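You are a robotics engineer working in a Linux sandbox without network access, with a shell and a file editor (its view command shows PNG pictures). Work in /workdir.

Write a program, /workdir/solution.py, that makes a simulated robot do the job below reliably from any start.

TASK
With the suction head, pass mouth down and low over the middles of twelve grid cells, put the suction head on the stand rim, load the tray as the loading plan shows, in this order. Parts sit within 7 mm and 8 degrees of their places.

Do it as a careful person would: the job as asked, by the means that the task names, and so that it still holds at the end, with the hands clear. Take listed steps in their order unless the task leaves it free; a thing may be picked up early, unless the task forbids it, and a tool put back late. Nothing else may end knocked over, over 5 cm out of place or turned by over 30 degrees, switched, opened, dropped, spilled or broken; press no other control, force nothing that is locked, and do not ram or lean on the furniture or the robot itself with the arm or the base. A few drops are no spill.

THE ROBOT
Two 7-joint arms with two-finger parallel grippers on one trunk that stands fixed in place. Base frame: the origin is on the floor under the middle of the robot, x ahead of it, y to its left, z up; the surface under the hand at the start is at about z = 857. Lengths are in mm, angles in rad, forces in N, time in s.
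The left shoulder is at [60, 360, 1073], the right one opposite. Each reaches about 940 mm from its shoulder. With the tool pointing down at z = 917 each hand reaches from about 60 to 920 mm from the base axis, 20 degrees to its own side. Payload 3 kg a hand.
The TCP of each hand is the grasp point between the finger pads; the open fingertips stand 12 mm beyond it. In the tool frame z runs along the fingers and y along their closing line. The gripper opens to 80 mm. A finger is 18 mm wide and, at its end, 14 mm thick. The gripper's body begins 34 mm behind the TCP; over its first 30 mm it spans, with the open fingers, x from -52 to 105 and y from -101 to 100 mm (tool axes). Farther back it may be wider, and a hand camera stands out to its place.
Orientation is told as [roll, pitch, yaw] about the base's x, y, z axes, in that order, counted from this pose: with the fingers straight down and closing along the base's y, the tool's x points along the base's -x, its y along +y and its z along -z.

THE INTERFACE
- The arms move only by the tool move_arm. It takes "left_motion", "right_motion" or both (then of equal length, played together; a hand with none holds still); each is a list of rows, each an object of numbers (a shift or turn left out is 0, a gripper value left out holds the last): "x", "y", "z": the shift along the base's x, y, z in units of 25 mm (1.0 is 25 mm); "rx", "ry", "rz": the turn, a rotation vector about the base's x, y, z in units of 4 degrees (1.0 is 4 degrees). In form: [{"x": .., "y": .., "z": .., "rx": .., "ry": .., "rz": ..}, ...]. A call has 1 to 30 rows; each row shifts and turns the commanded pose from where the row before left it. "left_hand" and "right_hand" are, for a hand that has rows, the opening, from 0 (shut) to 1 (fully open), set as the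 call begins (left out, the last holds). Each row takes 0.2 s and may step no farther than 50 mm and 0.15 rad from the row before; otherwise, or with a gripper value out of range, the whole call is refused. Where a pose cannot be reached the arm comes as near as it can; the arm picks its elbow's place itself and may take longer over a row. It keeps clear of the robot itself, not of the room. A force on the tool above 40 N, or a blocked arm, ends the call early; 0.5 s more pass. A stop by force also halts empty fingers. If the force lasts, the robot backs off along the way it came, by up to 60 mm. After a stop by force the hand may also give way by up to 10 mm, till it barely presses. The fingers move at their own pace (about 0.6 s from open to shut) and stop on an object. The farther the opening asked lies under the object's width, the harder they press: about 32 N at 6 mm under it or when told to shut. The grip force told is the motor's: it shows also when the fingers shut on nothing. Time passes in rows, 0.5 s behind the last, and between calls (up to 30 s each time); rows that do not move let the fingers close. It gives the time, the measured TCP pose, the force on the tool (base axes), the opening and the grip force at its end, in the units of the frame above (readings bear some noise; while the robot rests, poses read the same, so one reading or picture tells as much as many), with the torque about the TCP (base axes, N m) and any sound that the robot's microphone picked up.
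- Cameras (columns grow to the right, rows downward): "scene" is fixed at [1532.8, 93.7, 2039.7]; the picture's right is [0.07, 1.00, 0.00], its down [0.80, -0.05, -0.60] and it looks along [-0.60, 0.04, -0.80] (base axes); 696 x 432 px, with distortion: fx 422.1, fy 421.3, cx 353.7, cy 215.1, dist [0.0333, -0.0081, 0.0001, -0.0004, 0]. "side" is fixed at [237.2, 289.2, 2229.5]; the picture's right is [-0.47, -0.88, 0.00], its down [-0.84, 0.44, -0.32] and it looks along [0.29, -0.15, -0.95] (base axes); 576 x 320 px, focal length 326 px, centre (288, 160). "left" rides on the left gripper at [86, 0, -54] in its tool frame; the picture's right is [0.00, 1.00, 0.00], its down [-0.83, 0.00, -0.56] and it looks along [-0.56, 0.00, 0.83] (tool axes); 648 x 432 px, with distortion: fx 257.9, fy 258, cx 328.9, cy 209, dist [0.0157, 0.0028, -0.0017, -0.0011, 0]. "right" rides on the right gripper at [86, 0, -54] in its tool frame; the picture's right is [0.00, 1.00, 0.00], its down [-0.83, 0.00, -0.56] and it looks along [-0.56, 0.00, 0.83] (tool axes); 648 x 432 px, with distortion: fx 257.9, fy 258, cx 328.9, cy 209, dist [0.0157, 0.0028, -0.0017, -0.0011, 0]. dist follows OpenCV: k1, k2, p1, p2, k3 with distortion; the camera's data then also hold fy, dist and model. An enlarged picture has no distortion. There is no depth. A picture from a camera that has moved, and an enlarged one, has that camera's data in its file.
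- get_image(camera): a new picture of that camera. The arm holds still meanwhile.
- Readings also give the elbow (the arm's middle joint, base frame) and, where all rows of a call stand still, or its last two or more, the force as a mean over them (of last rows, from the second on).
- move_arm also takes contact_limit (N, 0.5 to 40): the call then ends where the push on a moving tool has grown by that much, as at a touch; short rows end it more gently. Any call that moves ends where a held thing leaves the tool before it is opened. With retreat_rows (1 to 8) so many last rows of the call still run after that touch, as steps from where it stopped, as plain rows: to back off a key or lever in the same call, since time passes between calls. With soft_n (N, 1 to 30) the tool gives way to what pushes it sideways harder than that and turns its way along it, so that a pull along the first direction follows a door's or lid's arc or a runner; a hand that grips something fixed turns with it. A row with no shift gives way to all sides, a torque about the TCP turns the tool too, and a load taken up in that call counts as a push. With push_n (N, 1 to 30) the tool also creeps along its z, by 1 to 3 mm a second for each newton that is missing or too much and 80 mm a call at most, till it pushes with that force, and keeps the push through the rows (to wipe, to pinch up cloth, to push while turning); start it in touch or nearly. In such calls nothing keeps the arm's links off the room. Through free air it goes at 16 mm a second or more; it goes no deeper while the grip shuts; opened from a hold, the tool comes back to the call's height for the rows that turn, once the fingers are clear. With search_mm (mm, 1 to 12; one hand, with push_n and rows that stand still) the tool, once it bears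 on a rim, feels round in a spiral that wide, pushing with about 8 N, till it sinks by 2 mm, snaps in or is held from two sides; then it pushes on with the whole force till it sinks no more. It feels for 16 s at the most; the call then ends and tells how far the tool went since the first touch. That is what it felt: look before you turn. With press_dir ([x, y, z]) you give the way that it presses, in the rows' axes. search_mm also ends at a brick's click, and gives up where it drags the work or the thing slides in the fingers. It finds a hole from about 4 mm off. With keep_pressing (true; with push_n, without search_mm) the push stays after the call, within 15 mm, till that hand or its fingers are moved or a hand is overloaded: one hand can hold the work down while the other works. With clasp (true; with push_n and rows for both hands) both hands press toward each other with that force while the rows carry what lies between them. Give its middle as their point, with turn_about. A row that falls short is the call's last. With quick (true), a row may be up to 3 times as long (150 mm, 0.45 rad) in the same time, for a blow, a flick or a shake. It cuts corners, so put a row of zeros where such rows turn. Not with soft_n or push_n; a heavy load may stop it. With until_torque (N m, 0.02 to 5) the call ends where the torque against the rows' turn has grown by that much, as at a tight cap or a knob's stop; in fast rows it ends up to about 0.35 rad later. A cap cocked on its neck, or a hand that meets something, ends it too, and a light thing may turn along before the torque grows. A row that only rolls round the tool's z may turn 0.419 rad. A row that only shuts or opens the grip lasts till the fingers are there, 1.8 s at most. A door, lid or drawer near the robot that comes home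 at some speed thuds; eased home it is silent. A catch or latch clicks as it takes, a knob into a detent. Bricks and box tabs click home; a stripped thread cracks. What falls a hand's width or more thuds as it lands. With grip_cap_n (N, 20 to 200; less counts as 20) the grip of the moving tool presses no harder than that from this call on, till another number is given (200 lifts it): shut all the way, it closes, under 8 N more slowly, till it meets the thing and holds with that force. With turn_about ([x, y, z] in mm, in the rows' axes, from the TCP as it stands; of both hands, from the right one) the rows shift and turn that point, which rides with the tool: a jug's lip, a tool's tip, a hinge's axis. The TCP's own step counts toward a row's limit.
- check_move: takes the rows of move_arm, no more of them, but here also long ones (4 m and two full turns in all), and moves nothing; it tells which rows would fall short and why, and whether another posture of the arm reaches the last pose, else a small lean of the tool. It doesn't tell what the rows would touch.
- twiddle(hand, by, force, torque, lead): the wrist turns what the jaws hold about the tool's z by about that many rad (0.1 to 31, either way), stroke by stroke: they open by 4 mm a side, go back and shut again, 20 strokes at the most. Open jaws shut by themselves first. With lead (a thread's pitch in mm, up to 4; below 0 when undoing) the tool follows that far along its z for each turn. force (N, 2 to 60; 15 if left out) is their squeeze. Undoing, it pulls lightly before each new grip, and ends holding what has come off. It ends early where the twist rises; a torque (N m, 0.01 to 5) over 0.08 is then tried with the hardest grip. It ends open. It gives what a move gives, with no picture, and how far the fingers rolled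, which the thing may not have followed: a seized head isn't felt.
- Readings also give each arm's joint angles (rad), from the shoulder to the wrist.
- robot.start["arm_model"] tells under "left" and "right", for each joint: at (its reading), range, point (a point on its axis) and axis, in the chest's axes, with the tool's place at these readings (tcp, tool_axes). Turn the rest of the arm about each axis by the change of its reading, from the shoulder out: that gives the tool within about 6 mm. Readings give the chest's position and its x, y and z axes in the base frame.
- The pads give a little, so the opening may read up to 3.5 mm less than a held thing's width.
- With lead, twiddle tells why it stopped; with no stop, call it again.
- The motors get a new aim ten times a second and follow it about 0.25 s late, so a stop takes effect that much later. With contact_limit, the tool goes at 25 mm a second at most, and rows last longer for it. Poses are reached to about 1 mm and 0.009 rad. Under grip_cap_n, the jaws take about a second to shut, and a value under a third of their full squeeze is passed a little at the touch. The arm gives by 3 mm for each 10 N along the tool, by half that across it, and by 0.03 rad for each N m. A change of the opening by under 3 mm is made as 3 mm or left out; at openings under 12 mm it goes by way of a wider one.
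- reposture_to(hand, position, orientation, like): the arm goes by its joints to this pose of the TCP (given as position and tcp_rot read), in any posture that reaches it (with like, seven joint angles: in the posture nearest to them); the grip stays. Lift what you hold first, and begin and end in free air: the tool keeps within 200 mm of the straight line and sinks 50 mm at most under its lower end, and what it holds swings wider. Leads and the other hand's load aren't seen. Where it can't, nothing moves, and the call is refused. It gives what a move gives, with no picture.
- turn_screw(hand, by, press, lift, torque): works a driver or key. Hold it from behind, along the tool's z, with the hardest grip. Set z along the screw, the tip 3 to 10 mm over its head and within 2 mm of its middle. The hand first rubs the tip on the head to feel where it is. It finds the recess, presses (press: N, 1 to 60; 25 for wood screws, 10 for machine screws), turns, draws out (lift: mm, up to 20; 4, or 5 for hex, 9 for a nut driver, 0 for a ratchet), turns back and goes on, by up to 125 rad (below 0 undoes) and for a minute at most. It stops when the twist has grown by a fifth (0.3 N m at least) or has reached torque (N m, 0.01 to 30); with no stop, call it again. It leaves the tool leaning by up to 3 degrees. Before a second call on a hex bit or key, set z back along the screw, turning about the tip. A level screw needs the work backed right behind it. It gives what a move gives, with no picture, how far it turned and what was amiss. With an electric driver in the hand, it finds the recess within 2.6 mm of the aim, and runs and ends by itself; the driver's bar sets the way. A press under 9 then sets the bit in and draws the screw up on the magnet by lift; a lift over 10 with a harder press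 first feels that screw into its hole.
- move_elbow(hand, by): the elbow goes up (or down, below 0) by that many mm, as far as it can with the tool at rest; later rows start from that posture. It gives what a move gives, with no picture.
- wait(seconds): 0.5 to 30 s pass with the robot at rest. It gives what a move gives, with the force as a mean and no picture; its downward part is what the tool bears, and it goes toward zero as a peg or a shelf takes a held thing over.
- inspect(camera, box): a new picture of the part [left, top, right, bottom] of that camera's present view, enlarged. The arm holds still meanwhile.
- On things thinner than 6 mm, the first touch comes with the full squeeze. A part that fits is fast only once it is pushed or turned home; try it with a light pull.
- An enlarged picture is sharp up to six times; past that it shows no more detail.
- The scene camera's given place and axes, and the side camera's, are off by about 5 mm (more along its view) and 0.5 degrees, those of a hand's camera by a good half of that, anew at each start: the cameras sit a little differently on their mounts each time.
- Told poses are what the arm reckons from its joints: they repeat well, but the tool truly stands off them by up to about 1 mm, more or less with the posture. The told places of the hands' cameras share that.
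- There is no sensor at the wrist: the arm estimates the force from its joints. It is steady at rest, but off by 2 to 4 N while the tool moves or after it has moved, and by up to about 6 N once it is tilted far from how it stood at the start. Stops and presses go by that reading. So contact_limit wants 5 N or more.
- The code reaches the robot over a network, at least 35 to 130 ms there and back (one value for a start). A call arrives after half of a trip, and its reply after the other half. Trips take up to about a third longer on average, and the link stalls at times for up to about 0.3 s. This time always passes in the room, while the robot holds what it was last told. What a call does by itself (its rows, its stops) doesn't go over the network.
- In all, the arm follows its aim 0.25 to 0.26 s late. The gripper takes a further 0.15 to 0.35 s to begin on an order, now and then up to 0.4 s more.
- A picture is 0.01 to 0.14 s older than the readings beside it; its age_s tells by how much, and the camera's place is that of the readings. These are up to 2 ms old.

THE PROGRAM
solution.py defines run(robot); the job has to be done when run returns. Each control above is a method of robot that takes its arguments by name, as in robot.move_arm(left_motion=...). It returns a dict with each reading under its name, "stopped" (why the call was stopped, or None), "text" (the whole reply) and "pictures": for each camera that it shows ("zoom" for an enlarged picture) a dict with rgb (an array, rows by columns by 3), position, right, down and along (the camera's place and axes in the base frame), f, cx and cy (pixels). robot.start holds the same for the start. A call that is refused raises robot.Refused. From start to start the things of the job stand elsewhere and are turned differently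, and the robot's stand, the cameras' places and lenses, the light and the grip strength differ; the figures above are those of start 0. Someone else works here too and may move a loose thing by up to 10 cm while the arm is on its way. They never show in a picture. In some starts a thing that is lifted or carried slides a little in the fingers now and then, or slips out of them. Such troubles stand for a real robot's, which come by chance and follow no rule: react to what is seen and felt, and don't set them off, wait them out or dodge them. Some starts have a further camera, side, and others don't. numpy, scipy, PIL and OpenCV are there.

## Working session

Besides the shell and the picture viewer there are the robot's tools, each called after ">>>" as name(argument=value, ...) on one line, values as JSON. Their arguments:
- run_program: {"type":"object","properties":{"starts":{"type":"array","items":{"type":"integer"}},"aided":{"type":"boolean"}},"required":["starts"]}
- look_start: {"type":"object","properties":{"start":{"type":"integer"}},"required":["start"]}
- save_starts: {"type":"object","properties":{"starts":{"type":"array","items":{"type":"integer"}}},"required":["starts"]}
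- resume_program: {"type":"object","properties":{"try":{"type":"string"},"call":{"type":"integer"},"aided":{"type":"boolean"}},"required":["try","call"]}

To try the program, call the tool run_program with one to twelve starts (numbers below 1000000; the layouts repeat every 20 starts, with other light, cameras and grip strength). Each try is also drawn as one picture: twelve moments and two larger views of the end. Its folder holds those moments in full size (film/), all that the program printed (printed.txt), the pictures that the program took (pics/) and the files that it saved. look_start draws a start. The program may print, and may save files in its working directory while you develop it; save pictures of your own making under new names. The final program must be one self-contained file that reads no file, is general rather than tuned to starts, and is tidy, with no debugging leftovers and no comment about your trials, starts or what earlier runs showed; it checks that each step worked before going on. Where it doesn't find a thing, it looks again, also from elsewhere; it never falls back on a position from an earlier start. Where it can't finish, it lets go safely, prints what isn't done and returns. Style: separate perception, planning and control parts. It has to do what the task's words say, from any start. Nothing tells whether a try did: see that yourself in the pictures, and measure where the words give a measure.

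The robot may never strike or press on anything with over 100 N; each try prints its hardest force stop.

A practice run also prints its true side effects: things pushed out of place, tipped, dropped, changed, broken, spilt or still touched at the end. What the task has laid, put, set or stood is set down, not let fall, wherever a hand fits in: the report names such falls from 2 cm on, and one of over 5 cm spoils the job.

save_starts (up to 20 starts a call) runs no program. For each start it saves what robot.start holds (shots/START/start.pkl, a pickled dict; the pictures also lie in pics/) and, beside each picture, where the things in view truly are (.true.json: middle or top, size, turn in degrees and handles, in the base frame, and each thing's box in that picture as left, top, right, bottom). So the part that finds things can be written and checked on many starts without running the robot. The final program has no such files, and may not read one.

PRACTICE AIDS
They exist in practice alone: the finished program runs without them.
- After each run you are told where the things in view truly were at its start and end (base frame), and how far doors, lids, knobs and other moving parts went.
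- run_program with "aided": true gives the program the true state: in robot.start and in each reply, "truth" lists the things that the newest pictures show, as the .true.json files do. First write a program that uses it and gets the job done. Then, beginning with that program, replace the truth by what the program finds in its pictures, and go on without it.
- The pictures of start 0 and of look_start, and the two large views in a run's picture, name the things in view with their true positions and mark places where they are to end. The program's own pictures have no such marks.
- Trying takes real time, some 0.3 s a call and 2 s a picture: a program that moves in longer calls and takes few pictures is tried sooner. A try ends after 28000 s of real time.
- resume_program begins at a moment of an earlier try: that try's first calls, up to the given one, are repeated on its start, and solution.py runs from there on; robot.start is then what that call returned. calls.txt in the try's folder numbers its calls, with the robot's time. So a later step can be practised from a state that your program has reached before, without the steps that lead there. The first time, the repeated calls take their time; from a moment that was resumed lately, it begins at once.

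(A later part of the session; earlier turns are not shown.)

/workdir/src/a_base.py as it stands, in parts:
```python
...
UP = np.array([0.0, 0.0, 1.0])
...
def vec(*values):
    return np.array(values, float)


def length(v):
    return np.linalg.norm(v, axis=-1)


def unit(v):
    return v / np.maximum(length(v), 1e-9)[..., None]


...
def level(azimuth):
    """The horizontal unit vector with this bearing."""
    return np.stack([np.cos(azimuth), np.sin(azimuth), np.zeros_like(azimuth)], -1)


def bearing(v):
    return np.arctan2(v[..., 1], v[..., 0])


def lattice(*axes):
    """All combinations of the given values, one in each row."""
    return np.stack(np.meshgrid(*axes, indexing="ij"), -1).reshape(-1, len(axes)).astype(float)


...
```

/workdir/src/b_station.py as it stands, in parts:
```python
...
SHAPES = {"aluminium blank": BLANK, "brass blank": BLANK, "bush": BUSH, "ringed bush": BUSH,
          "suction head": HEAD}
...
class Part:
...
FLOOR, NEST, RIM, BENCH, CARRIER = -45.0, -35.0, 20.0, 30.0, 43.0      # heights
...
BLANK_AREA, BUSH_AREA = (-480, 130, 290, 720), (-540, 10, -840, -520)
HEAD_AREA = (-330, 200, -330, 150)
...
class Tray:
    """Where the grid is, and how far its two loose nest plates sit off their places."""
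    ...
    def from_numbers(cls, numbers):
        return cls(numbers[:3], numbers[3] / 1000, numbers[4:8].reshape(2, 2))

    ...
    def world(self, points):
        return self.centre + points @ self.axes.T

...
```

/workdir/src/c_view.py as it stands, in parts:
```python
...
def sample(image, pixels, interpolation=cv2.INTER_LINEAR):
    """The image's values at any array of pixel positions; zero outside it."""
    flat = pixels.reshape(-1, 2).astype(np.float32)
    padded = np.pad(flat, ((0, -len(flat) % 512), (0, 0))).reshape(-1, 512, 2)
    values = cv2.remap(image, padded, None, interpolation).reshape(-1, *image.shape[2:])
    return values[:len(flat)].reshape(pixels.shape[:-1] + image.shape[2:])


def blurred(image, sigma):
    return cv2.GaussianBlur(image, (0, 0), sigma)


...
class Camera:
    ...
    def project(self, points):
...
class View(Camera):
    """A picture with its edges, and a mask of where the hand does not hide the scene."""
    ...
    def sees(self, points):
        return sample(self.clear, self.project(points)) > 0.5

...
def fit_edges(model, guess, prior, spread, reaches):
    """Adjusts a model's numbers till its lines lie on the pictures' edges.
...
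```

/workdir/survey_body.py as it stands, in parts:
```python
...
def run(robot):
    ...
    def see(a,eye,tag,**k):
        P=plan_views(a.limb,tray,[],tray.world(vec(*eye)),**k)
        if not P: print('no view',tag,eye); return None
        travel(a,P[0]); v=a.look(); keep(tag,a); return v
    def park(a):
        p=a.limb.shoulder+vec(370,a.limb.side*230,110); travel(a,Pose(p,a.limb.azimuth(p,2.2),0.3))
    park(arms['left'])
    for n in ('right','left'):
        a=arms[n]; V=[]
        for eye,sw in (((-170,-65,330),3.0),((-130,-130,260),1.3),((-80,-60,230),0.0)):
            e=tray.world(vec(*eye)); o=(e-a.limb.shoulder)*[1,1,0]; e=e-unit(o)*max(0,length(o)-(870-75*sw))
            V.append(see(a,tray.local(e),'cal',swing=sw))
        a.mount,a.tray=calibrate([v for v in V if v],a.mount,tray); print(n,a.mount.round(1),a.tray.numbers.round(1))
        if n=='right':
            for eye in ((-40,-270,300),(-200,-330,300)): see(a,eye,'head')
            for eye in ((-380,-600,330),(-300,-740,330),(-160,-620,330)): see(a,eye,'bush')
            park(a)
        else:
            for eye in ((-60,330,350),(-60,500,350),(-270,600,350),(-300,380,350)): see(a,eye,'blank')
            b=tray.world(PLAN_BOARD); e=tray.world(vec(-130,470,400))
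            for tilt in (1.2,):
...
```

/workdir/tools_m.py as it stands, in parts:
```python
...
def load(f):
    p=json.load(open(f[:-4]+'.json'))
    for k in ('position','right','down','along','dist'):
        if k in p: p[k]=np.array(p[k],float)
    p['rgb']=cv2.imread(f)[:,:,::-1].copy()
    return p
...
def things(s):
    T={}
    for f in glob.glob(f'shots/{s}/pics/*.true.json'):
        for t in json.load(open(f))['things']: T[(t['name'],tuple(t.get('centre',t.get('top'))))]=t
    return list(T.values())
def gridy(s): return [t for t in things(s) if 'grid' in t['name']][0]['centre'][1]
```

View /workdir/v/a.png

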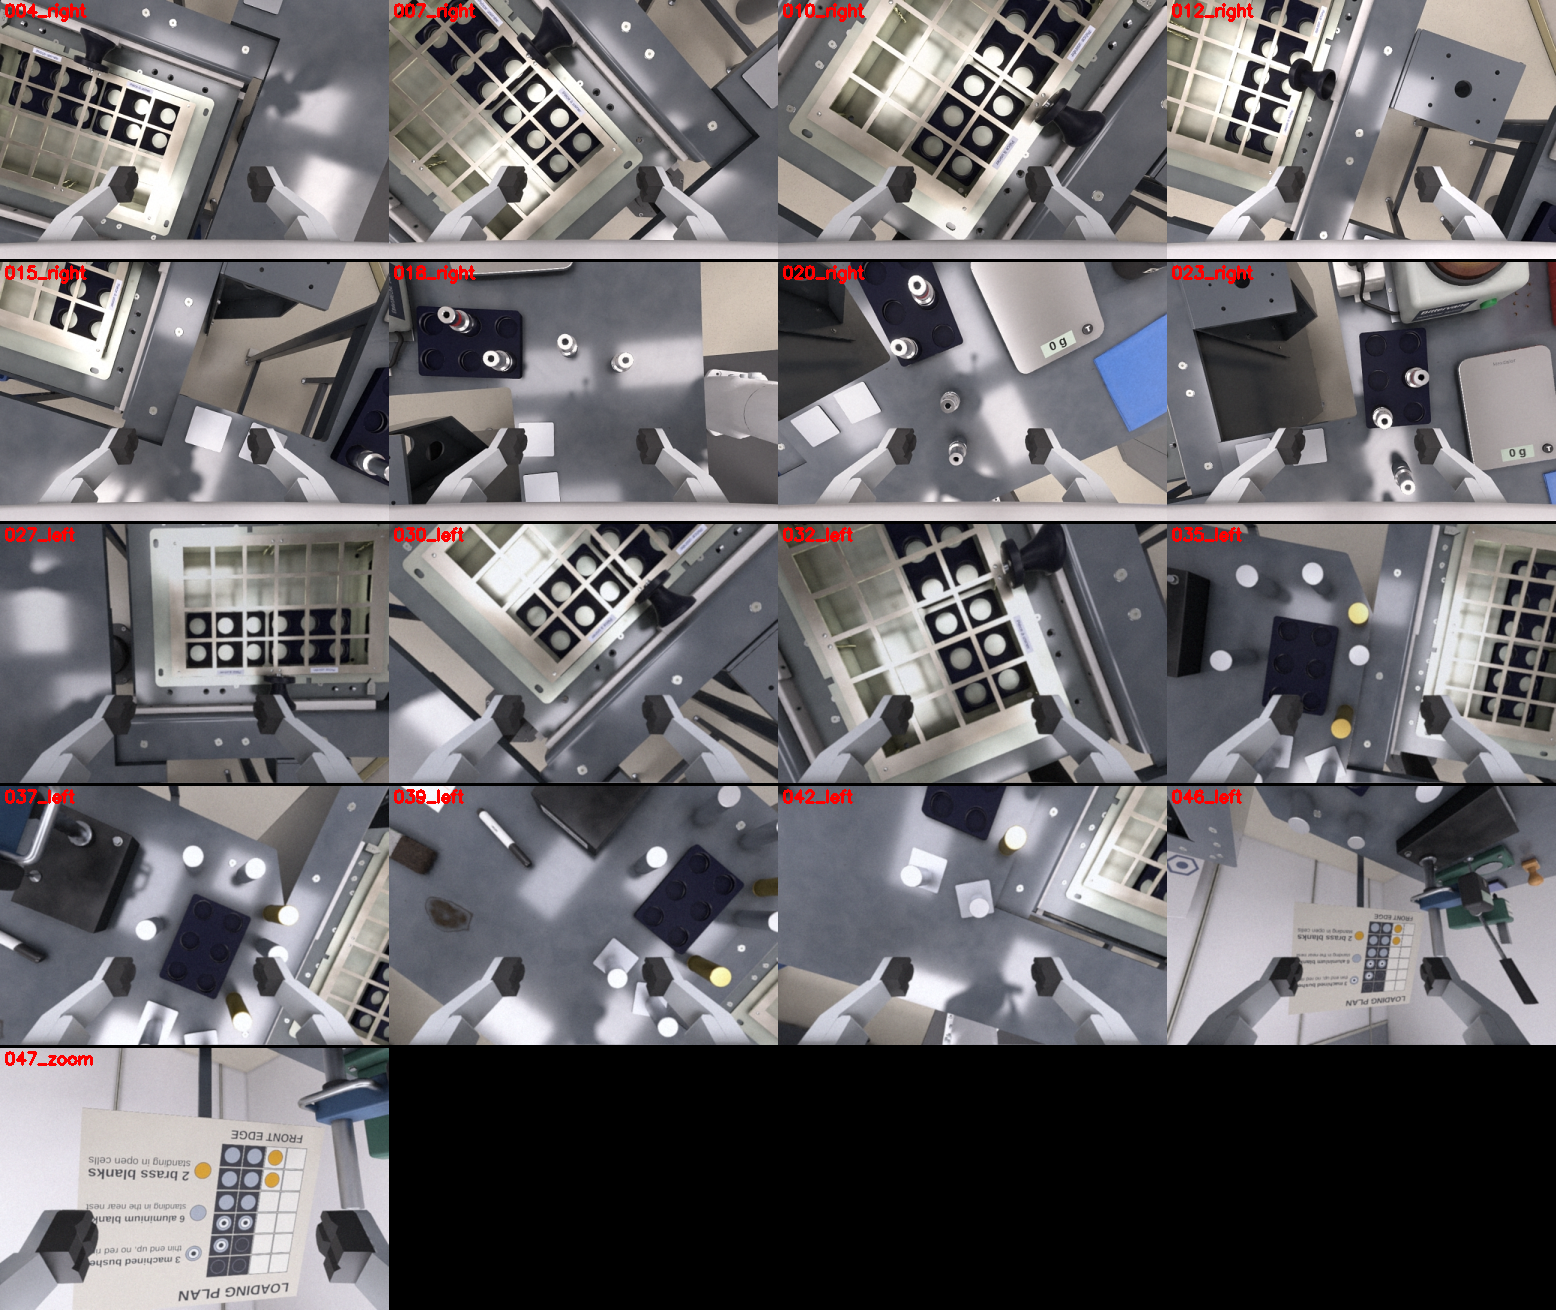

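```bash
cd /workdir && python3 -c "
from tools_m import *
for s in range(20):
    T=things(s); gy=gridy(s); h=[t for t in T if 'head' in t['name']][0]
    print(s,gy,'head',h['centre'][0],h['centre'][1]-gy,'tilted',[t['tilt'] for t in T if 'blank' in t['name'] and t['tilt']>1],'bush',[(int(t['centre'][0]),int(t['centre'][1]-gy),t['tilt']) for t in T if 'bush' in t['name']])
"; sed -i "s/print(n,a.mount.round(1),a.tray.numbers.round(1))/pass/" survey_body.py; cat src/a_base.py src/b_station.py src/c_view.py src/d_tray.py src/g_motion.py src/i_arm.py survey_body.py > solution.py
```

```text
0 102.0 head 755.0 -253.0 tilted [] bush [(545, -741, 0), (432, -660, 0), (402, -763, 0)]
1 2.0 head 783.0 -248.0 tilted [] bush [(424, -608, 0), (484, -623, 0), (746, -638, 0)]
2 2.0 head 724.0 -240.0 tilted [7] bush [(413, -638, 0), (414, -711, 0), (494, -603, 0)]
3 51.0 head 789.0 -240.0 tilted [11] bush [(438, -609, 0), (515, -677, 0), (529, -604, 0)]
4 151.0 head 793.0 -170.0 tilted [] bush [(348, -630, 0), (563, -648, 0), (444, -667, 0)]
5 2.0 head 625.0 -265.0 tilted [] bush [(372, -670, 0), (451, -665, 0), (603, -665, 0)]
6 51.0 head 665.0 -310.0 tilted [] bush [(480, -759, 0), (430, -623, 0), (415, -696, 0)]
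7 1.0 head 675.0 -249.0 tilted [8] bush [(438, -635, 0), (354, -696, 0), (727, -650, 0)]
8 2.0 head 805.0 -253.0 tilted [] bush [(432, -680, 0), (375, -647, 0), (625, -659, 0)]
9 101.0 head 735.0 -270.0 tilted [6] bush [(551, -741, 0), (429, -703, 0), (466, -610, 0)]
10 152.0 head 792.0 -262.0 tilted [9, 8] bush [(470, -695, 0), (379, -693, 0), (614, -678, 0)]
11 1.0 head 604.0 -247.0 tilted [] bush [(595, -656, 0), (713, -653, 0), (413, -634, 0)]
12 101.0 head 661.0 -250.0 tilted [] bush [(357, -660, 0), (467, -656, 0), (613, -686, 0)]
13 2.0 head 707.0 -244.0 tilted [11] bush [(330, -655, 0), (434, -636, 0), (512, -608, 0)]
14 101.0 head 761.0 -276.0 tilted [8] bush [(421, -607, 0), (455, -715, 0), (744, -656, 0)]
15 52.0 head 687.0 -261.0 tilted [] bush [(544, -737, 0), (380, -615, 0), (461, -760, 0)]
16 51.0 head 785.0 -280.0 tilted [] bush [(368, -687, 0), (500, -602, 0), (448, -664, 0)]
17 101.0 head 759.0 -238.0 tilted [8] bush [(363, -691, 0), (441, -679, 0), (734, -661, 0)]
18 -198.0 head 693.0 -270.0 tilted [10] bush [(533, -725, 0), (500, -608, 0), (418, -680, 0)]
19 2.0 head 646.0 -231.0 tilted [10] bush [(378, -661, 0), (447, -720, 0), (631, -663, 0)]
```

>>> run_program(starts=[23,26,27,30,33,38,39], aided=true)

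```text
start 23: the program ran to its end; ended at 78 s after 36 calls; force stops 0; side effects: none; picture: runs/013_start23/film.png
truly, at the start (base frame, mm): suction head middle [789.0, -189.0, 890.0], turned -104.0 degrees; steel cell grid middle [802.0, 51.0, 817.0], turned -90.0 degrees; stand rim top [850.0, -222.0, 860.0], turned -90.0 degrees; aluminium blank middle [594.0, 594.0, 900.0], turned 108.0 degrees; aluminium blank middle [827.0, 450.0, 900.0], turned -123.0 degrees; aluminium blank middle [534.0, 454.0, 903.0], turned 136.0 degrees; aluminium blank middle [898.0, 484.0, 900.0], turned 151.0 degrees; aluminium blank middle [825.0, 562.0, 900.0], turned -77.0 degrees; aluminium blank middle [754.0, 387.0, 900.0], turned -174.0 degrees; brass blank middle [711.0, 653.0, 900.0], turned 22.0 degrees; brass blank middle [805.0, 636.0, 900.0], turned -142.0 degrees; machined bush middle [438.0, -558.0, 899.0], turned 40.0 degrees; machined bush middle [515.0, -626.0, 902.0], turned -88.0 degrees; machined bush middle [529.0, -553.0, 899.0], turned 38.0 degrees; vent button middle [789.0, -189.0, 922.0], slid to -0.0 (shut 0.0, open 3.0); square cover plate middle [491.0, 432.0, 871.0], turned -97.0 degrees
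truly, at the end (base frame, mm): suction head middle [789.0, -189.0, 890.0], turned -104.0 degrees; steel cell grid middle [802.0, 51.0, 817.0], turned -90.0 degrees; stand rim top [850.0, -222.0, 860.0], turned -90.0 degrees; aluminium blank middle [594.0, 594.0, 900.0], turned 108.0 degrees; aluminium blank middle [827.0, 450.0, 900.0], turned -123.0 degrees; aluminium blank middle [534.0, 454.0, 903.0], turned 136.0 degrees; aluminium blank middle [898.0, 484.0, 900.0], turned 151.0 degrees; aluminium blank middle [825.0, 562.0, 900.0], turned -77.0 degrees; aluminium blank middle [754.0, 387.0, 900.0], turned -174.0 degrees; brass blank middle [711.0, 653.0, 900.0], turned 22.0 degrees; brass blank middle [805.0, 636.0, 900.0], turned -142.0 degrees; machined bush middle [438.0, -558.0, 899.0], turned 40.0 degrees; machined bush middle [515.0, -626.0, 902.0], turned -88.0 degrees; machined bush middle [529.0, -553.0, 899.0], turned 38.0 degrees; blank carrier middle [670.0, 495.0, 876.0], turned -90.0 degrees; gauge carriage middle [723.0, 768.0, 1031.0], slid to 0.0 (shut 0.0, open 85.0)
truly, parts that move: vent button slides from 0 (shut) to 3 (open) mm: -0 at the start, -0 to -0 on the way, -0 at the end; sliding carrier plate slides from 0 (shut) to 240 (open) mm: 0 at the start, 0 to 0 on the way, 0 at the end; gauge carriage slides from 0 (shut) to 85 (open) mm: 0 at the start, 0 to 0 on the way, 0 at the end; gauge plunger slides from 0 (shut) to 25 (open) mm: -0 at the start, -0 to -0 on the way, -0 at the end
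t 77.4

start 26: the program ran to its end; ended at 77 s after 36 calls; force stops 0; side effects: none; picture: runs/013_start26/film.png
truly, at the start (base frame, mm): suction head middle [665.0, -259.0, 890.0], turned -99.0 degrees; steel cell grid middle [802.0, 51.0, 817.0], turned -90.0 degrees; stand rim top [850.0, -222.0, 860.0], turned -90.0 degrees; aluminium blank middle [823.0, 521.0, 900.0], turned 70.0 degrees; aluminium blank middle [487.0, 536.0, 903.0], turned -2.0 degrees; aluminium blank middle [775.0, 630.0, 900.0], turned -127.0 degrees; aluminium blank middle [750.0, 407.0, 900.0], turned 65.0 degrees; aluminium blank middle [497.0, 426.0, 903.0], turned -175.0 degrees; aluminium blank middle [874.0, 457.0, 900.0], turned 89.0 degrees; brass blank middle [837.0, 659.0, 900.0], turned 156.0 degrees; brass blank middle [696.0, 623.0, 900.0], turned -134.0 degrees; machined bush middle [480.0, -708.0, 899.0], turned -55.0 degrees; machined bush middle [430.0, -572.0, 899.0], turned 11.0 degrees; machined bush middle [415.0, -645.0, 899.0], turned 79.0 degrees; vent button middle [665.0, -259.0, 922.0], slid to -0.0 (shut 0.0, open 3.0); square cover plate middle [522.0, -335.0, 871.0], turned -89.0 degrees
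truly, at the end (base frame, mm): suction head middle [665.0, -259.0, 890.0], turned -99.0 degrees; steel cell grid middle [802.0, 51.0, 817.0], turned -90.0 degrees; stand rim top [850.0, -222.0, 860.0], turned -90.0 degrees; aluminium blank middle [823.0, 521.0, 900.0], turned 70.0 degrees; aluminium blank middle [487.0, 536.0, 903.0], turned -2.0 degrees; aluminium blank middle [775.0, 630.0, 900.0], turned -127.0 degrees; aluminium blank middle [750.0, 407.0, 900.0], turned 65.0 degrees; aluminium blank middle [497.0, 426.0, 903.0], turned -175.0 degrees; aluminium blank middle [874.0, 457.0, 900.0], turned 89.0 degrees; brass blank middle [837.0, 659.0, 900.0], turned 156.0 degrees; brass blank middle [696.0, 623.0, 900.0], turned -134.0 degrees; machined bush middle [480.0, -708.0, 899.0], turned -55.0 degrees; machined bush middle [430.0, -572.0, 899.0], turned 11.0 degrees; machined bush middle [415.0, -645.0, 899.0], turned 79.0 degrees; blank carrier middle [670.0, 495.0, 876.0], turned -90.0 degrees; gauge carriage middle [723.0, 768.0, 1031.0], slid to 0.0 (shut 0.0, open 85.0)
truly, parts that move: vent button slides from 0 (shut) to 3 (open) mm: -0 at the start, -0 to -0 on the way, -0 at the end; sliding carrier plate slides from 0 (shut) to 240 (open) mm: 0 at the start, 0 to 0 on the way, 0 at the end; gauge carriage slides from 0 (shut) to 85 (open) mm: 0 at the start, 0 to 0 on the way, 0 at the end; gauge plunger slides from 0 (shut) to 25 (open) mm: -0 at the start, -0 to -0 on the way, -0 at the end
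t 77.1

start 27: the program ran to its end; ended at 75 s after 36 calls; force stops 0; side effects: none; picture: runs/013_start27/film.png
truly, at the start (base frame, mm): suction head middle [675.0, -248.0, 890.0], turned -43.0 degrees; steel cell grid middle [802.0, 2.0, 817.0], turned -90.0 degrees; stand rim top [850.0, -272.0, 860.0], turned -90.0 degrees; aluminium blank middle [656.0, 360.0, 900.0], turned -129.0 degrees; aluminium blank middle [868.0, 454.0, 900.0], turned -59.0 degrees; aluminium blank middle [479.0, 341.0, 902.0], turned 143.0 degrees; aluminium blank middle [810.0, 406.0, 900.0], turned 91.0 degrees; aluminium blank middle [814.0, 540.0, 900.0], turned 13.0 degrees; aluminium blank middle [810.0, 464.0, 900.0], turned 179.0 degrees; brass blank middle [752.0, 601.0, 900.0], turned -25.0 degrees; brass blank middle [616.0, 595.0, 900.0], turned 126.0 degrees; machined bush middle [438.0, -634.0, 899.0], turned -103.0 degrees; machined bush middle [354.0, -695.0, 899.0], turned -62.0 degrees; machined bush middle [728.0, -649.0, 899.0], turned -131.0 degrees; vent button middle [675.0, -248.0, 922.0], slid to -0.0 (shut 0.0, open 3.0); square cover plate middle [522.0, -385.0, 871.0], turned -89.0 degrees
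truly, at the end (base frame, mm): suction head middle [675.0, -248.0, 890.0], turned -43.0 degrees; steel cell grid middle [802.0, 2.0, 817.0], turned -90.0 degrees; stand rim top [850.0, -272.0, 860.0], turned -90.0 degrees; aluminium blank middle [656.0, 360.0, 900.0], turned -129.0 degrees; aluminium blank middle [868.0, 454.0, 900.0], turned -59.0 degrees; aluminium blank middle [479.0, 341.0, 902.0], turned 143.0 degrees; aluminium blank middle [810.0, 406.0, 900.0], turned 91.0 degrees; aluminium blank middle [814.0, 540.0, 900.0], turned 13.0 degrees; aluminium blank middle [810.0, 464.0, 900.0], turned 179.0 degrees; brass blank middle [752.0, 601.0, 900.0], turned -25.0 degrees; brass blank middle [616.0, 595.0, 900.0], turned 126.0 degrees; machined bush middle [438.0, -634.0, 899.0], turned -103.0 degrees; machined bush middle [354.0, -695.0, 899.0], turned -62.0 degrees; machined bush middle [728.0, -649.0, 899.0], turned -131.0 degrees; blank carrier middle [670.0, 445.0, 876.0], turned -90.0 degrees; gauge carriage middle [723.0, 718.0, 1031.0], slid to 0.0 (shut 0.0, open 85.0)
truly, parts that move: vent button slides from 0 (shut) to 3 (open) mm: -0 at the start, -0 to -0 on the way, -0 at the end; sliding carrier plate slides from 0 (shut) to 240 (open) mm: 0 at the start, 0 to 0 on the way, 0 at the end; gauge carriage slides from 0 (shut) to 85 (open) mm: 0 at the start, 0 to 0 on the way, 0 at the end; gauge plunger slides from 0 (shut) to 25 (open) mm: -0 at the start, -0 to -0 on the way, -0 at the end
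t 74.6

start 30: the program ran to its end; ended at 77 s after 36 calls; force stops 0; side effects: none; picture: runs/013_start30/film.png
truly, at the start (base frame, mm): suction head middle [792.0, -111.0, 890.0], turned -70.0 degrees; steel cell grid middle [802.0, 151.0, 817.0], turned -90.0 degrees; stand rim top [850.0, -122.0, 860.0], turned -90.0 degrees; aluminium blank middle [631.0, 707.0, 900.0], turned -118.0 degrees; aluminium blank middle [537.0, 526.0, 902.0], turned 148.0 degrees; aluminium blank middle [525.0, 620.0, 902.0], turned -87.0 degrees; aluminium blank middle [829.0, 530.0, 900.0], turned 19.0 degrees; aluminium blank middle [738.0, 562.0, 903.0], turned -90.0 degrees; aluminium blank middle [828.0, 611.0, 900.0], turned -147.0 degrees; brass blank middle [845.0, 674.0, 900.0], turned 5.0 degrees; brass blank middle [657.0, 490.0, 900.0], turned 128.0 degrees; machined bush middle [470.0, -543.0, 899.0], turned 144.0 degrees; machined bush middle [379.0, -542.0, 899.0], turned -16.0 degrees; machined bush middle [614.0, -526.0, 902.0], turned -84.0 degrees; vent button middle [792.0, -111.0, 922.0], slid to -0.0 (shut 0.0, open 3.0); square cover plate middle [522.0, -235.0, 871.0], turned -89.0 degrees
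truly, at the end (base frame, mm): suction head middle [792.0, -111.0, 890.0], turned -70.0 degrees; steel cell grid middle [802.0, 151.0, 817.0], turned -90.0 degrees; stand rim top [850.0, -122.0, 860.0], turned -90.0 degrees; aluminium blank middle [631.0, 707.0, 900.0], turned -118.0 degrees; aluminium blank middle [537.0, 526.0, 902.0], turned 148.0 degrees; aluminium blank middle [525.0, 620.0, 902.0], turned -87.0 degrees; aluminium blank middle [829.0, 530.0, 900.0], turned 19.0 degrees; aluminium blank middle [738.0, 562.0, 903.0], turned -90.0 degrees; aluminium blank middle [828.0, 611.0, 900.0], turned -147.0 degrees; brass blank middle [845.0, 674.0, 900.0], turned 5.0 degrees; brass blank middle [657.0, 490.0, 900.0], turned 128.0 degrees; machined bush middle [470.0, -543.0, 899.0], turned 144.0 degrees; machined bush middle [379.0, -542.0, 899.0], turned -16.0 degrees; machined bush middle [614.0, -526.0, 902.0], turned -84.0 degrees; blank carrier middle [670.0, 595.0, 876.0], turned -90.0 degrees; gauge carriage middle [723.0, 868.0, 1031.0], slid to 0.0 (shut 0.0, open 85.0)
truly, parts that move: vent button slides from 0 (shut) to 3 (open) mm: -0 at the start, -0 to -0 on the way, -0 at the end; sliding carrier plate slides from 0 (shut) to 240 (open) mm: 0 at the start, 0 to 0 on the way, 0 at the end; gauge carriage slides from 0 (shut) to 85 (open) mm: 0 at the start, 0 to 0 on the way, 0 at the end; gauge power key slides from 0 (shut) to 2 (open) mm: -0 at the start, -0 to -0 on the way, -0 at the end
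t 76.6

start 33: the program ran to its end; ended at 79 s after 36 calls; force stops 0; side effects: none; picture: runs/013_start33/film.png
truly, at the start (base frame, mm): suction head middle [707.0, -242.0, 890.0], turned 157.0 degrees; steel cell grid middle [802.0, 2.0, 817.0], turned -90.0 degrees; stand rim top [850.0, -272.0, 860.0], turned -90.0 degrees; aluminium blank middle [532.0, 416.0, 903.0], turned -101.0 degrees; aluminium blank middle [498.0, 363.0, 903.0], turned 76.0 degrees; aluminium blank middle [779.0, 589.0, 900.0], turned -121.0 degrees; aluminium blank middle [492.0, 511.0, 903.0], turned -44.0 degrees; aluminium blank middle [847.0, 505.0, 900.0], turned -147.0 degrees; aluminium blank middle [584.0, 563.0, 900.0], turned 172.0 degrees; brass blank middle [666.0, 549.0, 900.0], turned 164.0 degrees; brass blank middle [850.0, 394.0, 900.0], turned -173.0 degrees; machined bush middle [330.0, -653.0, 899.0], turned 20.0 degrees; machined bush middle [434.0, -634.0, 899.0], turned 112.0 degrees; machined bush middle [512.0, -606.0, 899.0], turned -101.0 degrees; vent button middle [707.0, -242.0, 922.0], slid to -0.0 (shut 0.0, open 3.0); square cover plate middle [522.0, -385.0, 871.0], turned -89.0 degrees
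truly, at the end (base frame, mm): suction head middle [707.0, -242.0, 890.0], turned 157.0 degrees; steel cell grid middle [802.0, 2.0, 817.0], turned -90.0 degrees; stand rim top [850.0, -272.0, 860.0], turned -90.0 degrees; aluminium blank middle [532.0, 416.0, 903.0], turned -101.0 degrees; aluminium blank middle [498.0, 363.0, 903.0], turned 76.0 degrees; aluminium blank middle [779.0, 589.0, 900.0], turned -121.0 degrees; aluminium blank middle [492.0, 511.0, 903.0], turned -44.0 degrees; aluminium blank middle [847.0, 505.0, 900.0], turned -147.0 degrees; aluminium blank middle [584.0, 563.0, 900.0], turned 172.0 degrees; brass blank middle [666.0, 549.0, 900.0], turned 164.0 degrees; brass blank middle [850.0, 394.0, 900.0], turned -173.0 degrees; machined bush middle [330.0, -653.0, 899.0], turned 20.0 degrees; machined bush middle [434.0, -634.0, 899.0], turned 112.0 degrees; machined bush middle [512.0, -606.0, 899.0], turned -101.0 degrees; blank carrier middle [670.0, 445.0, 876.0], turned -90.0 degrees; gauge carriage middle [723.0, 718.0, 1031.0], slid to 0.0 (shut 0.0, open 85.0)
truly, parts that move: vent button slides from 0 (shut) to 3 (open) mm: -0 at the start, -0 to -0 on the way, -0 at the end; sliding carrier plate slides from 0 (shut) to 240 (open) mm: 0 at the start, 0 to 0 on the way, 0 at the end; gauge carriage slides from 0 (shut) to 85 (open) mm: 0 at the start, 0 to 0 on the way, 0 at the end; gauge plunger slides from 0 (shut) to 25 (open) mm: -0 at the start, -0 to -0 on the way, -0 at the end
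t 78.4

start 38: the program ran to its end; ended at 74 s after 36 calls; force stops 0; side effects: none; picture: runs/013_start38/film.png
truly, at the start (base frame, mm): suction head middle [692.0, -468.0, 890.0], turned 178.0 degrees; steel cell grid middle [802.0, -199.0, 817.0], turned -90.0 degrees; stand rim top [850.0, -472.0, 860.0], turned -90.0 degrees; aluminium blank middle [542.0, 215.0, 902.0], turned -51.0 degrees; aluminium blank middle [798.0, 245.0, 900.0], turned 115.0 degrees; aluminium blank middle [862.0, 453.0, 900.0], turned 58.0 degrees; aluminium blank middle [861.0, 371.0, 900.0], turned 129.0 degrees; aluminium blank middle [806.0, 161.0, 900.0], turned 178.0 degrees; aluminium blank middle [747.0, 362.0, 900.0], turned -148.0 degrees; brass blank middle [890.0, 240.0, 900.0], turned -125.0 degrees; brass blank middle [537.0, 382.0, 900.0], turned 126.0 degrees; machined bush middle [532.0, -923.0, 902.0], turned -90.0 degrees; machined bush middle [500.0, -806.0, 899.0], turned -110.0 degrees; machined bush middle [417.0, -879.0, 899.0], turned 54.0 degrees; marker pen middle [530.0, 600.0, 879.0], turned -98.0 degrees; gauge power key middle [675.0, 520.0, 1021.0], slid to -0.0 (shut 0.0, open 2.0)
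truly, at the end (base frame, mm): suction head middle [692.0, -468.0, 890.0], turned 178.0 degrees; steel cell grid middle [802.0, -199.0, 817.0], turned -90.0 degrees; stand rim top [850.0, -472.0, 860.0], turned -90.0 degrees; aluminium blank middle [542.0, 215.0, 902.0], turned -51.0 degrees; aluminium blank middle [798.0, 245.0, 900.0], turned 115.0 degrees; aluminium blank middle [862.0, 453.0, 900.0], turned 58.0 degrees; aluminium blank middle [861.0, 371.0, 900.0], turned 129.0 degrees; aluminium blank middle [806.0, 161.0, 900.0], turned 178.0 degrees; aluminium blank middle [747.0, 362.0, 900.0], turned -148.0 degrees; brass blank middle [890.0, 240.0, 900.0], turned -125.0 degrees; brass blank middle [537.0, 382.0, 900.0], turned 126.0 degrees; machined bush middle [532.0, -923.0, 902.0], turned -90.0 degrees; machined bush middle [500.0, -806.0, 899.0], turned -110.0 degrees; machined bush middle [417.0, -879.0, 899.0], turned 54.0 degrees; blank carrier middle [670.0, 245.0, 876.0], turned -90.0 degrees; gauge carriage middle [723.0, 518.0, 1031.0], slid to 0.0 (shut 0.0, open 85.0)
truly, parts that move: gauge power key slides from 0 (shut) to 2 (open) mm: -0 at the start, -0 to -0 on the way, -0 at the end; press lever turns from 0 (shut) to 70 (open) degrees: -0 at the start, -0 to -0 on the way, -0 at the end; sliding carrier plate slides from 0 (shut) to 240 (open) mm: 0 at the start, 0 to 0 on the way, 0 at the end; vent button slides from 0 (shut) to 3 (open) mm: -0 at the start, -0 to -0 on the way, -0 at the end; gauge carriage slides from 0 (shut) to 85 (open) mm: 0 at the start, 0 to 0 on the way, 0 at the end; gauge plunger slides from 0 (shut) to 25 (open) mm: -0 at the start, -0 to -0 on the way, -0 at the end
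t 73.9

start 39: the program ran to its end; ended at 77 s after 36 calls; force stops 0; side effects: none; picture: runs/013_start39/film.png
truly, at the start (base frame, mm): suction head middle [646.0, -229.0, 890.0], turned 151.0 degrees; steel cell grid middle [802.0, 2.0, 817.0], turned -90.0 degrees; stand rim top [850.0, -272.0, 860.0], turned -90.0 degrees; aluminium blank middle [541.0, 562.0, 900.0], turned 141.0 degrees; aluminium blank middle [807.0, 549.0, 900.0], turned 6.0 degrees; aluminium blank middle [775.0, 624.0, 900.0], turned -81.0 degrees; aluminium blank middle [509.0, 355.0, 902.0], turned 11.0 degrees; aluminium blank middle [844.0, 495.0, 900.0], turned 6.0 degrees; aluminium blank middle [705.0, 337.0, 900.0], turned 110.0 degrees; brass blank middle [830.0, 390.0, 900.0], turned 88.0 degrees; brass blank middle [732.0, 568.0, 900.0], turned -66.0 degrees; machined bush middle [378.0, -659.0, 899.0], turned 43.0 degrees; machined bush middle [447.0, -718.0, 899.0], turned 162.0 degrees; machined bush middle [631.0, -661.0, 902.0], turned -97.0 degrees; vent button middle [646.0, -229.0, 922.0], slid to -0.0 (shut 0.0, open 3.0); blank carrier middle [670.0, 445.0, 876.0], turned -90.0 degrees
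truly, at the end (base frame, mm): suction head middle [646.0, -229.0, 890.0], turned 151.0 degrees; steel cell grid middle [802.0, 2.0, 817.0], turned -90.0 degrees; stand rim top [850.0, -272.0, 860.0], turned -90.0 degrees; aluminium blank middle [541.0, 562.0, 900.0], turned 141.0 degrees; aluminium blank middle [807.0, 549.0, 900.0], turned 6.0 degrees; aluminium blank middle [775.0, 624.0, 900.0], turned -81.0 degrees; aluminium blank middle [509.0, 355.0, 902.0], turned 11.0 degrees; aluminium blank middle [844.0, 495.0, 900.0], turned 6.0 degrees; aluminium blank middle [705.0, 337.0, 900.0], turned 110.0 degrees; brass blank middle [830.0, 390.0, 900.0], turned 88.0 degrees; brass blank middle [732.0, 568.0, 900.0], turned -66.0 degrees; machined bush middle [378.0, -659.0, 899.0], turned 43.0 degrees; machined bush middle [447.0, -718.0, 899.0], turned 162.0 degrees; machined bush middle [631.0, -661.0, 902.0], turned -97.0 degrees; blank carrier middle [670.0, 445.0, 876.0], turned -90.0 degrees; gauge carriage middle [723.0, 718.0, 1031.0], slid to 0.0 (shut 0.0, open 85.0)
truly, parts that move: vent button slides from 0 (shut) to 3 (open) mm: -0 at the start, -0 to -0 on the way, -0 at the end; sliding carrier plate slides from 0 (shut) to 240 (open) mm: 0 at the start, 0 to 0 on the way, 0 at the end; gauge carriage slides from 0 (shut) to 85 (open) mm: 0 at the start, 0 to 0 on the way, 0 at the end; gauge plunger slides from 0 (shut) to 25 (open) mm: -0 at the start, -0 to -0 on the way, -0 at the end
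t 76.7
```

```bash
cd /workdir && cat > src/e_parts.py <<'E'
# =============================================================================
# Perception: parts
# =============================================================================

def crosswise(axes):
    """Two unit vectors square to each axis and to each other."""
    first = unit(np.cross(axes, vec(0.62, 0.45, 0.64)))
    return first, np.cross(axes, first)


def ring(radius, height):
    """Points and tangents of a circle about the z axis."""
    outward = level(np.linspace(0, 2 * np.pi, max(10, int(1.6 * radius)), endpoint=False))
    return radius * outward + height * UP, np.cross(UP, outward)


def outline(shape, tops, axes, eye):
    """Points and tangents of the edges of a shape at many places, and which the eye can see."""
    frames = np.stack([*crosswise(axes), axes], 1)
    feet = tops - shape.height * axes
    eyes = (frames @ (eye - feet)[..., None])[..., 0]
    rings = [np.concatenate(part) for part in zip(*(ring(*r) for r in shape.rings))]
    points, tangents = ([np.broadcast_to(part, (len(tops), *part.shape))] for part in rings)
    seen = [np.ones(points[0].shape[:2], bool)]
    for (r0, h0), (r1, h1) in zip(shape.profile, shape.profile[1:]):
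        if h1 - h0 < 6:
            continue
        slope = (r1 - r0) / (h1 - h0)
        heights = np.linspace(h0 + 2, h1 - 2, int((h1 - h0) / 4.5))[:, None]
        grazing = (r0 + (eyes[:, 2] - h0) * slope) / (length(eyes[:, :2]) + 1e-6)
        for side in (1, -1):
            outward = level(bearing(eyes) + side * np.arccos(np.clip(grazing, -0.9, 0.9)))[:, None]
            points.append((r0 + (heights - h0) * slope) * outward + heights * UP)
            tangents.append(np.broadcast_to(UP + slope * outward, points[-1].shape))
            seen.append(np.broadcast_to(abs(grazing[:, None]) < 0.8, points[-1].shape[:2]))
    points, tangents, seen = (np.concatenate(part, 1) for part in (points, tangents, seen))
    to_eye = unit(eyes[:, None] - points)
    radii, heights = np.transpose(shape.profile)
    for distance in (2, 6, 14, 28, 45):
        probe = points + distance * to_eye
        seen &= np.hypot(probe[..., 0], probe[..., 1]) > np.interp(probe[..., 2], heights, radii, 0, 0) - 0.3
    return feet[:, None] + points @ frames, tangents @ frames, seen


def likeness(views, shape, tops, axes, slack=0.0):
    """How much (0 to 1) of a shape's outline the views show, at each of many places."""
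    total, count = np.zeros(len(tops)), np.full(len(tops), 12.0)
    for view in views:
        for first in range(0, len(tops), 2000):
            some = slice(first, first + 2000)
            points, tangents, seen = outline(shape, tops[some], axes[some], view.origin)
            support, in_view = view.support(points, tangents, slack)
            total[some] += (support * seen * in_view).sum(1)
            count[some] += (seen * in_view).sum(1)
    return total / count


def score(views, part, slack=0.0):
    return likeness(views, part.shape, part.top[None], part.axis[None], slack)[0]


def nudge(views, part, shift, lean, slack=1.0):
    """The best fit among scattered places round a part's, closing in round by round."""
    scatter = np.random.default_rng(0).normal(size=(4, 250, 6))
    scatter[:, 0] = 0
    for draws, width in zip(scatter, (1, 0.7, 0.45, 0.25)):
        tops = part.top + draws[:, :3] * width * shift
        axes = unit(part.axis + draws[:, 3:] * width * lean)
        best = likeness(views, part.shape, tops, axes, slack * width ** 0.5).argmax()
        part = Part(part.kind, tops[best], axes[best])
    return part


def measure_part(views, part, prior=None, shift=(5, 5, 5), lean=0.1, reaches=(2.5, 1.5, 1)):
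    """Lays the part's outline on the edges near it; shift and lean tell how sure the prior is."""
    prior = prior or part
    ways = np.array(crosswise(prior.axis))

    def part_of(numbers):
        return Part(part.kind, numbers[:3], unit(prior.axis + numbers[3:] @ ways))

    def model(numbers):
        guess, lines = part_of(numbers), []
        for view in views:
            points, tangents, seen = (a[0] for a in outline(part.shape, guess.top[None], guess.axis[None], view.origin))
            lines.append((view, points, tangents, seen & view.sees(points), 0))
        return lines

    start = np.r_[part.top, ways @ part.axis / max(part.axis @ prior.axis, 0.3)]
    numbers, _ = fit_edges(model, start, np.r_[prior.top, 0, 0], np.r_[shift, lean, lean], reaches)
    return part_of(numbers)


def peaks(scores, count, size):
    """Flat indices of a table's highest local maxima."""
    tops = np.flatnonzero(scores == ndimage.maximum_filter(scores, size))
    return tops[np.argsort(-scores.flat[tops])[:count]]


def find_standing(views, kind, tray, area, floor, count, step=2.0):
    """Things of this kind's shape that stand at this height in this area, as (score, part)."""
    shape = SHAPES[kind]
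    xs, ys = np.arange(*area[:2], step), np.arange(*area[2:], step)
    tops = tray.world(lattice(xs, ys, (floor + shape.height,)))
    rings = [ring(radius, height - shape.height) for radius, height in shape.rings if height > shape.height - 3]
    points, tangents = (np.concatenate(part) for part in zip(*rings))
    total, weight = 0.0, 0.5
    for view in views:
        shown, strength = view.sees(tops), np.zeros(len(tops))
        for some in np.array_split(np.flatnonzero(shown), shown.sum() // 8000 + 1):
            if len(some):
                support, in_view = view.support(tops[some, None] + points, tangents, slack=0.8)
                strength[some] = (support * in_view).sum(1) / (in_view.sum(1) + 3)
        total = total + ndimage.maximum_filter(strength.reshape(len(xs), len(ys)), 3)
        weight = weight + shown.reshape(len(xs), len(ys))
    found = []
    for top in tops[peaks(blurred(total / weight, 1.0), count, 11)]:
        near = [view for view in views if view.sees(top)]
        guess = Part(kind, top, UP)
        part = measure_part(near, nudge(near, guess, vec(1.5, 1.5, 2), 0.07), guess, shift=(5, 5, 3))
        found.append((score(near, part, 0.6), part))
    return sorted(found, key=lambda pair: -pair[0])


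def surface_colours(views, part, radius, heights):
    """Colours, with the light's cast taken out, on the sides of the part that face the cameras."""
    colours = []
    for view in views:
        sight = view.origin - part.top
        facing = unit(sight - (sight @ part.axis) * part.axis)
        if view.sees(part.top):
            angles = np.linspace(-0.8, 0.8, 7)[:, None]
            around = np.cos(angles) * facing + np.sin(angles) * np.cross(part.axis, facing)
            points = part.foot + heights[:, None, None] * part.axis + radius * around
            grey = np.median(view.rgb[::4, ::4] / (view.rgb[::4, ::4].mean(-1, keepdims=True) + 1), (0, 1))
            colours.append(sample(view.rgb, view.project(points)) / grey)
    return np.reshape(colours, (-1, len(heights), 7, 3))


def yellowness(views, part):
    red, _, blue = surface_colours(views, part, 17.5, np.arange(25.0, 60, 5)).reshape(-1, 3).T
    return np.median((red - blue) / (red + blue + 10))


def redness(views, part):
    red, green, blue = np.moveaxis(surface_colours(views, part, 13, np.arange(42.0, 57)), -1, 0)
    return np.median((red - green) / (red + green + 10), -1).max()

E
cat > dev.py <<'E'
import glob,pickle,time,sys,json
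for f in sorted(glob.glob('src/[a-h]_*.py')): exec(compile(open(f).read(),f,'exec'))
from tools_m import load,montage
import tools_m
np.set_printoptions(precision=1,suppress=True,linewidth=200)
def dataset(d):
    L=pickle.load(open(d+'/log.pkl','rb')); fs=[f for f in sorted(glob.glob(d+'/pics/*.png')) if '/000' not in f]
    for l,f in zip(L['log'],fs): l['file']=f
    return L
def view(L,l): return View(load(l['file']),L['mounts'][l['arm']],l['gap'])
def draw(v,parts,scale=1,col=(0,0,255)):
    im=cv2.resize(v.rgb[:,:,::-1].astype(np.uint8),None,fx=scale,fy=scale,interpolation=cv2.INTER_CUBIC)
    for p in parts:
        P,T,S=outline(p.shape,p.top[None],p.axis[None],v.origin)
        for u in (v.project(P[0][S[0]])+.5)*scale:
            if abs(u).max()<1e4: cv2.circle(im,tuple(np.round(u*8).astype(int)),6,col,-1,cv2.LINE_AA,3)
    return im
def crop(v,p,half=45,scale=4,marks=True):
    im=draw(v,[p] if marks else [],scale); u=((v.project(p.middle)+.5)*scale)
    return cv2.getRectSubPix(im,(2*half*scale,)*2,tuple(u))
E
cat > t12.py <<'E'
exec(open('dev.py').read())
for d in sorted(glob.glob('runs/01[23]*')):
    L=dataset(d); s=int(d.split('start')[1])%20; T=tools_m.things(s); print(d)
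    for tag,kind,area,fl,n,arm in (('blank','aluminium blank',BLANK_AREA,BENCH+1,12,'left'),('bush','bush',BUSH_AREA,BENCH+1,7,'right'),('head','suction head',HEAD_AREA,RIM,2,'right')):
        V=[view(L,l) for l in L['log'] if l['tag']==tag or (tag=='head' and l['tag']=='cal' and l['arm']=='right')]; tray=Tray.from_numbers(L['trays'][arm]); t=time.time()
        F=find_standing(V,kind,tray,area,fl,n); o=[]
        for sc,p in F:
            tt=min([t for t in T if 'centre' in t],key=lambda t:length(t['centre']-p.middle)); e=p.middle-tt['centre']
            c=yellowness(V,p) if tag=='blank' else redness(V,p) if tag=='bush' else 0
            o.append(f"{sc:.2f}/{c:.2f}"+(f" {tt['name'][:2]}{np.round(e).astype(int)}{np.degrees(p.lean):.0f}|{tt['tilt']}" if length(e)<15 else f" X z{p.top[2]:.0f}"))
        print(' ',round(time.time()-t),'s',', '.join(o).replace('  ',' '))
E
python3 t12.py
```

```text
runs/012_start4Traceback (most recent call last):
  File "/workdir/t12.py", line 6, in <module>
    F=find_standing(V,kind,tray,area,fl,n); o=[]
  File "src/e_parts.py", line 120, in find_standing
    part = measure_part(near, nudge(near, guess, vec(1.5, 1.5, 2), 0.07), guess, shift=(5, 5, 3))
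  File "src/e_parts.py", line 90, in measure_part
    numbers, _ = fit_edges(model, start, np.r_[prior.top, 0, 0], np.r_[shift, lean, lean], reaches)
                 ~~~~~~~~~^^^^^^^^^^^^^^^^^^^^^^^^^^^^^^^^^^^^^^^^^^^^^^^^^^^^^^^^^^^^^^^^^^^^^^^^^
  File "src/c_view.py", line 146, in fit_edges
    numbers = least_squares(residuals, numbers, x_scale=spread, max_nfev=8).x
              ~~~~~~~~~~~~~^^^^^^^^^^^^^^^^^^^^^^^^^^^^^^^^^^^^^^^^^^^^^^^^
    return func(*args, **kwargs)
    vector_fun = VectorFunction(
        fun_wrapped,
    ...<6 lines>...
        workers=workers
    )
    self._update_fun()
    ~~~~~~~~~~~~~~~~^^
    self.f = self.fun_wrapped(xp_copy(self.x))
             ~~~~~~~~~~~~~~~~^^^^^^^^^^^^^^^^^
    return np.atleast_1d(self.fun(x))
                         ~~~~~~~~^^^
    return self.f(x, *self.args, **self.kwargs)
           ~~~~~~^^^^^^^^^^^^^^^^^^^^^^^^^^^^^^
  File "src/c_view.py", line 142, in residuals
    pulls = np.concatenate([o * f[2] for o, f in zip(offsets(x), found)]) / 0.6
            ~~~~~~~~~~~~~~^^^^^^^^^^^^^^^^^^^^^^^^^^^^^^^^^^^^^^^^^^^^^^^
ValueError: need at least one array to concatenate
```

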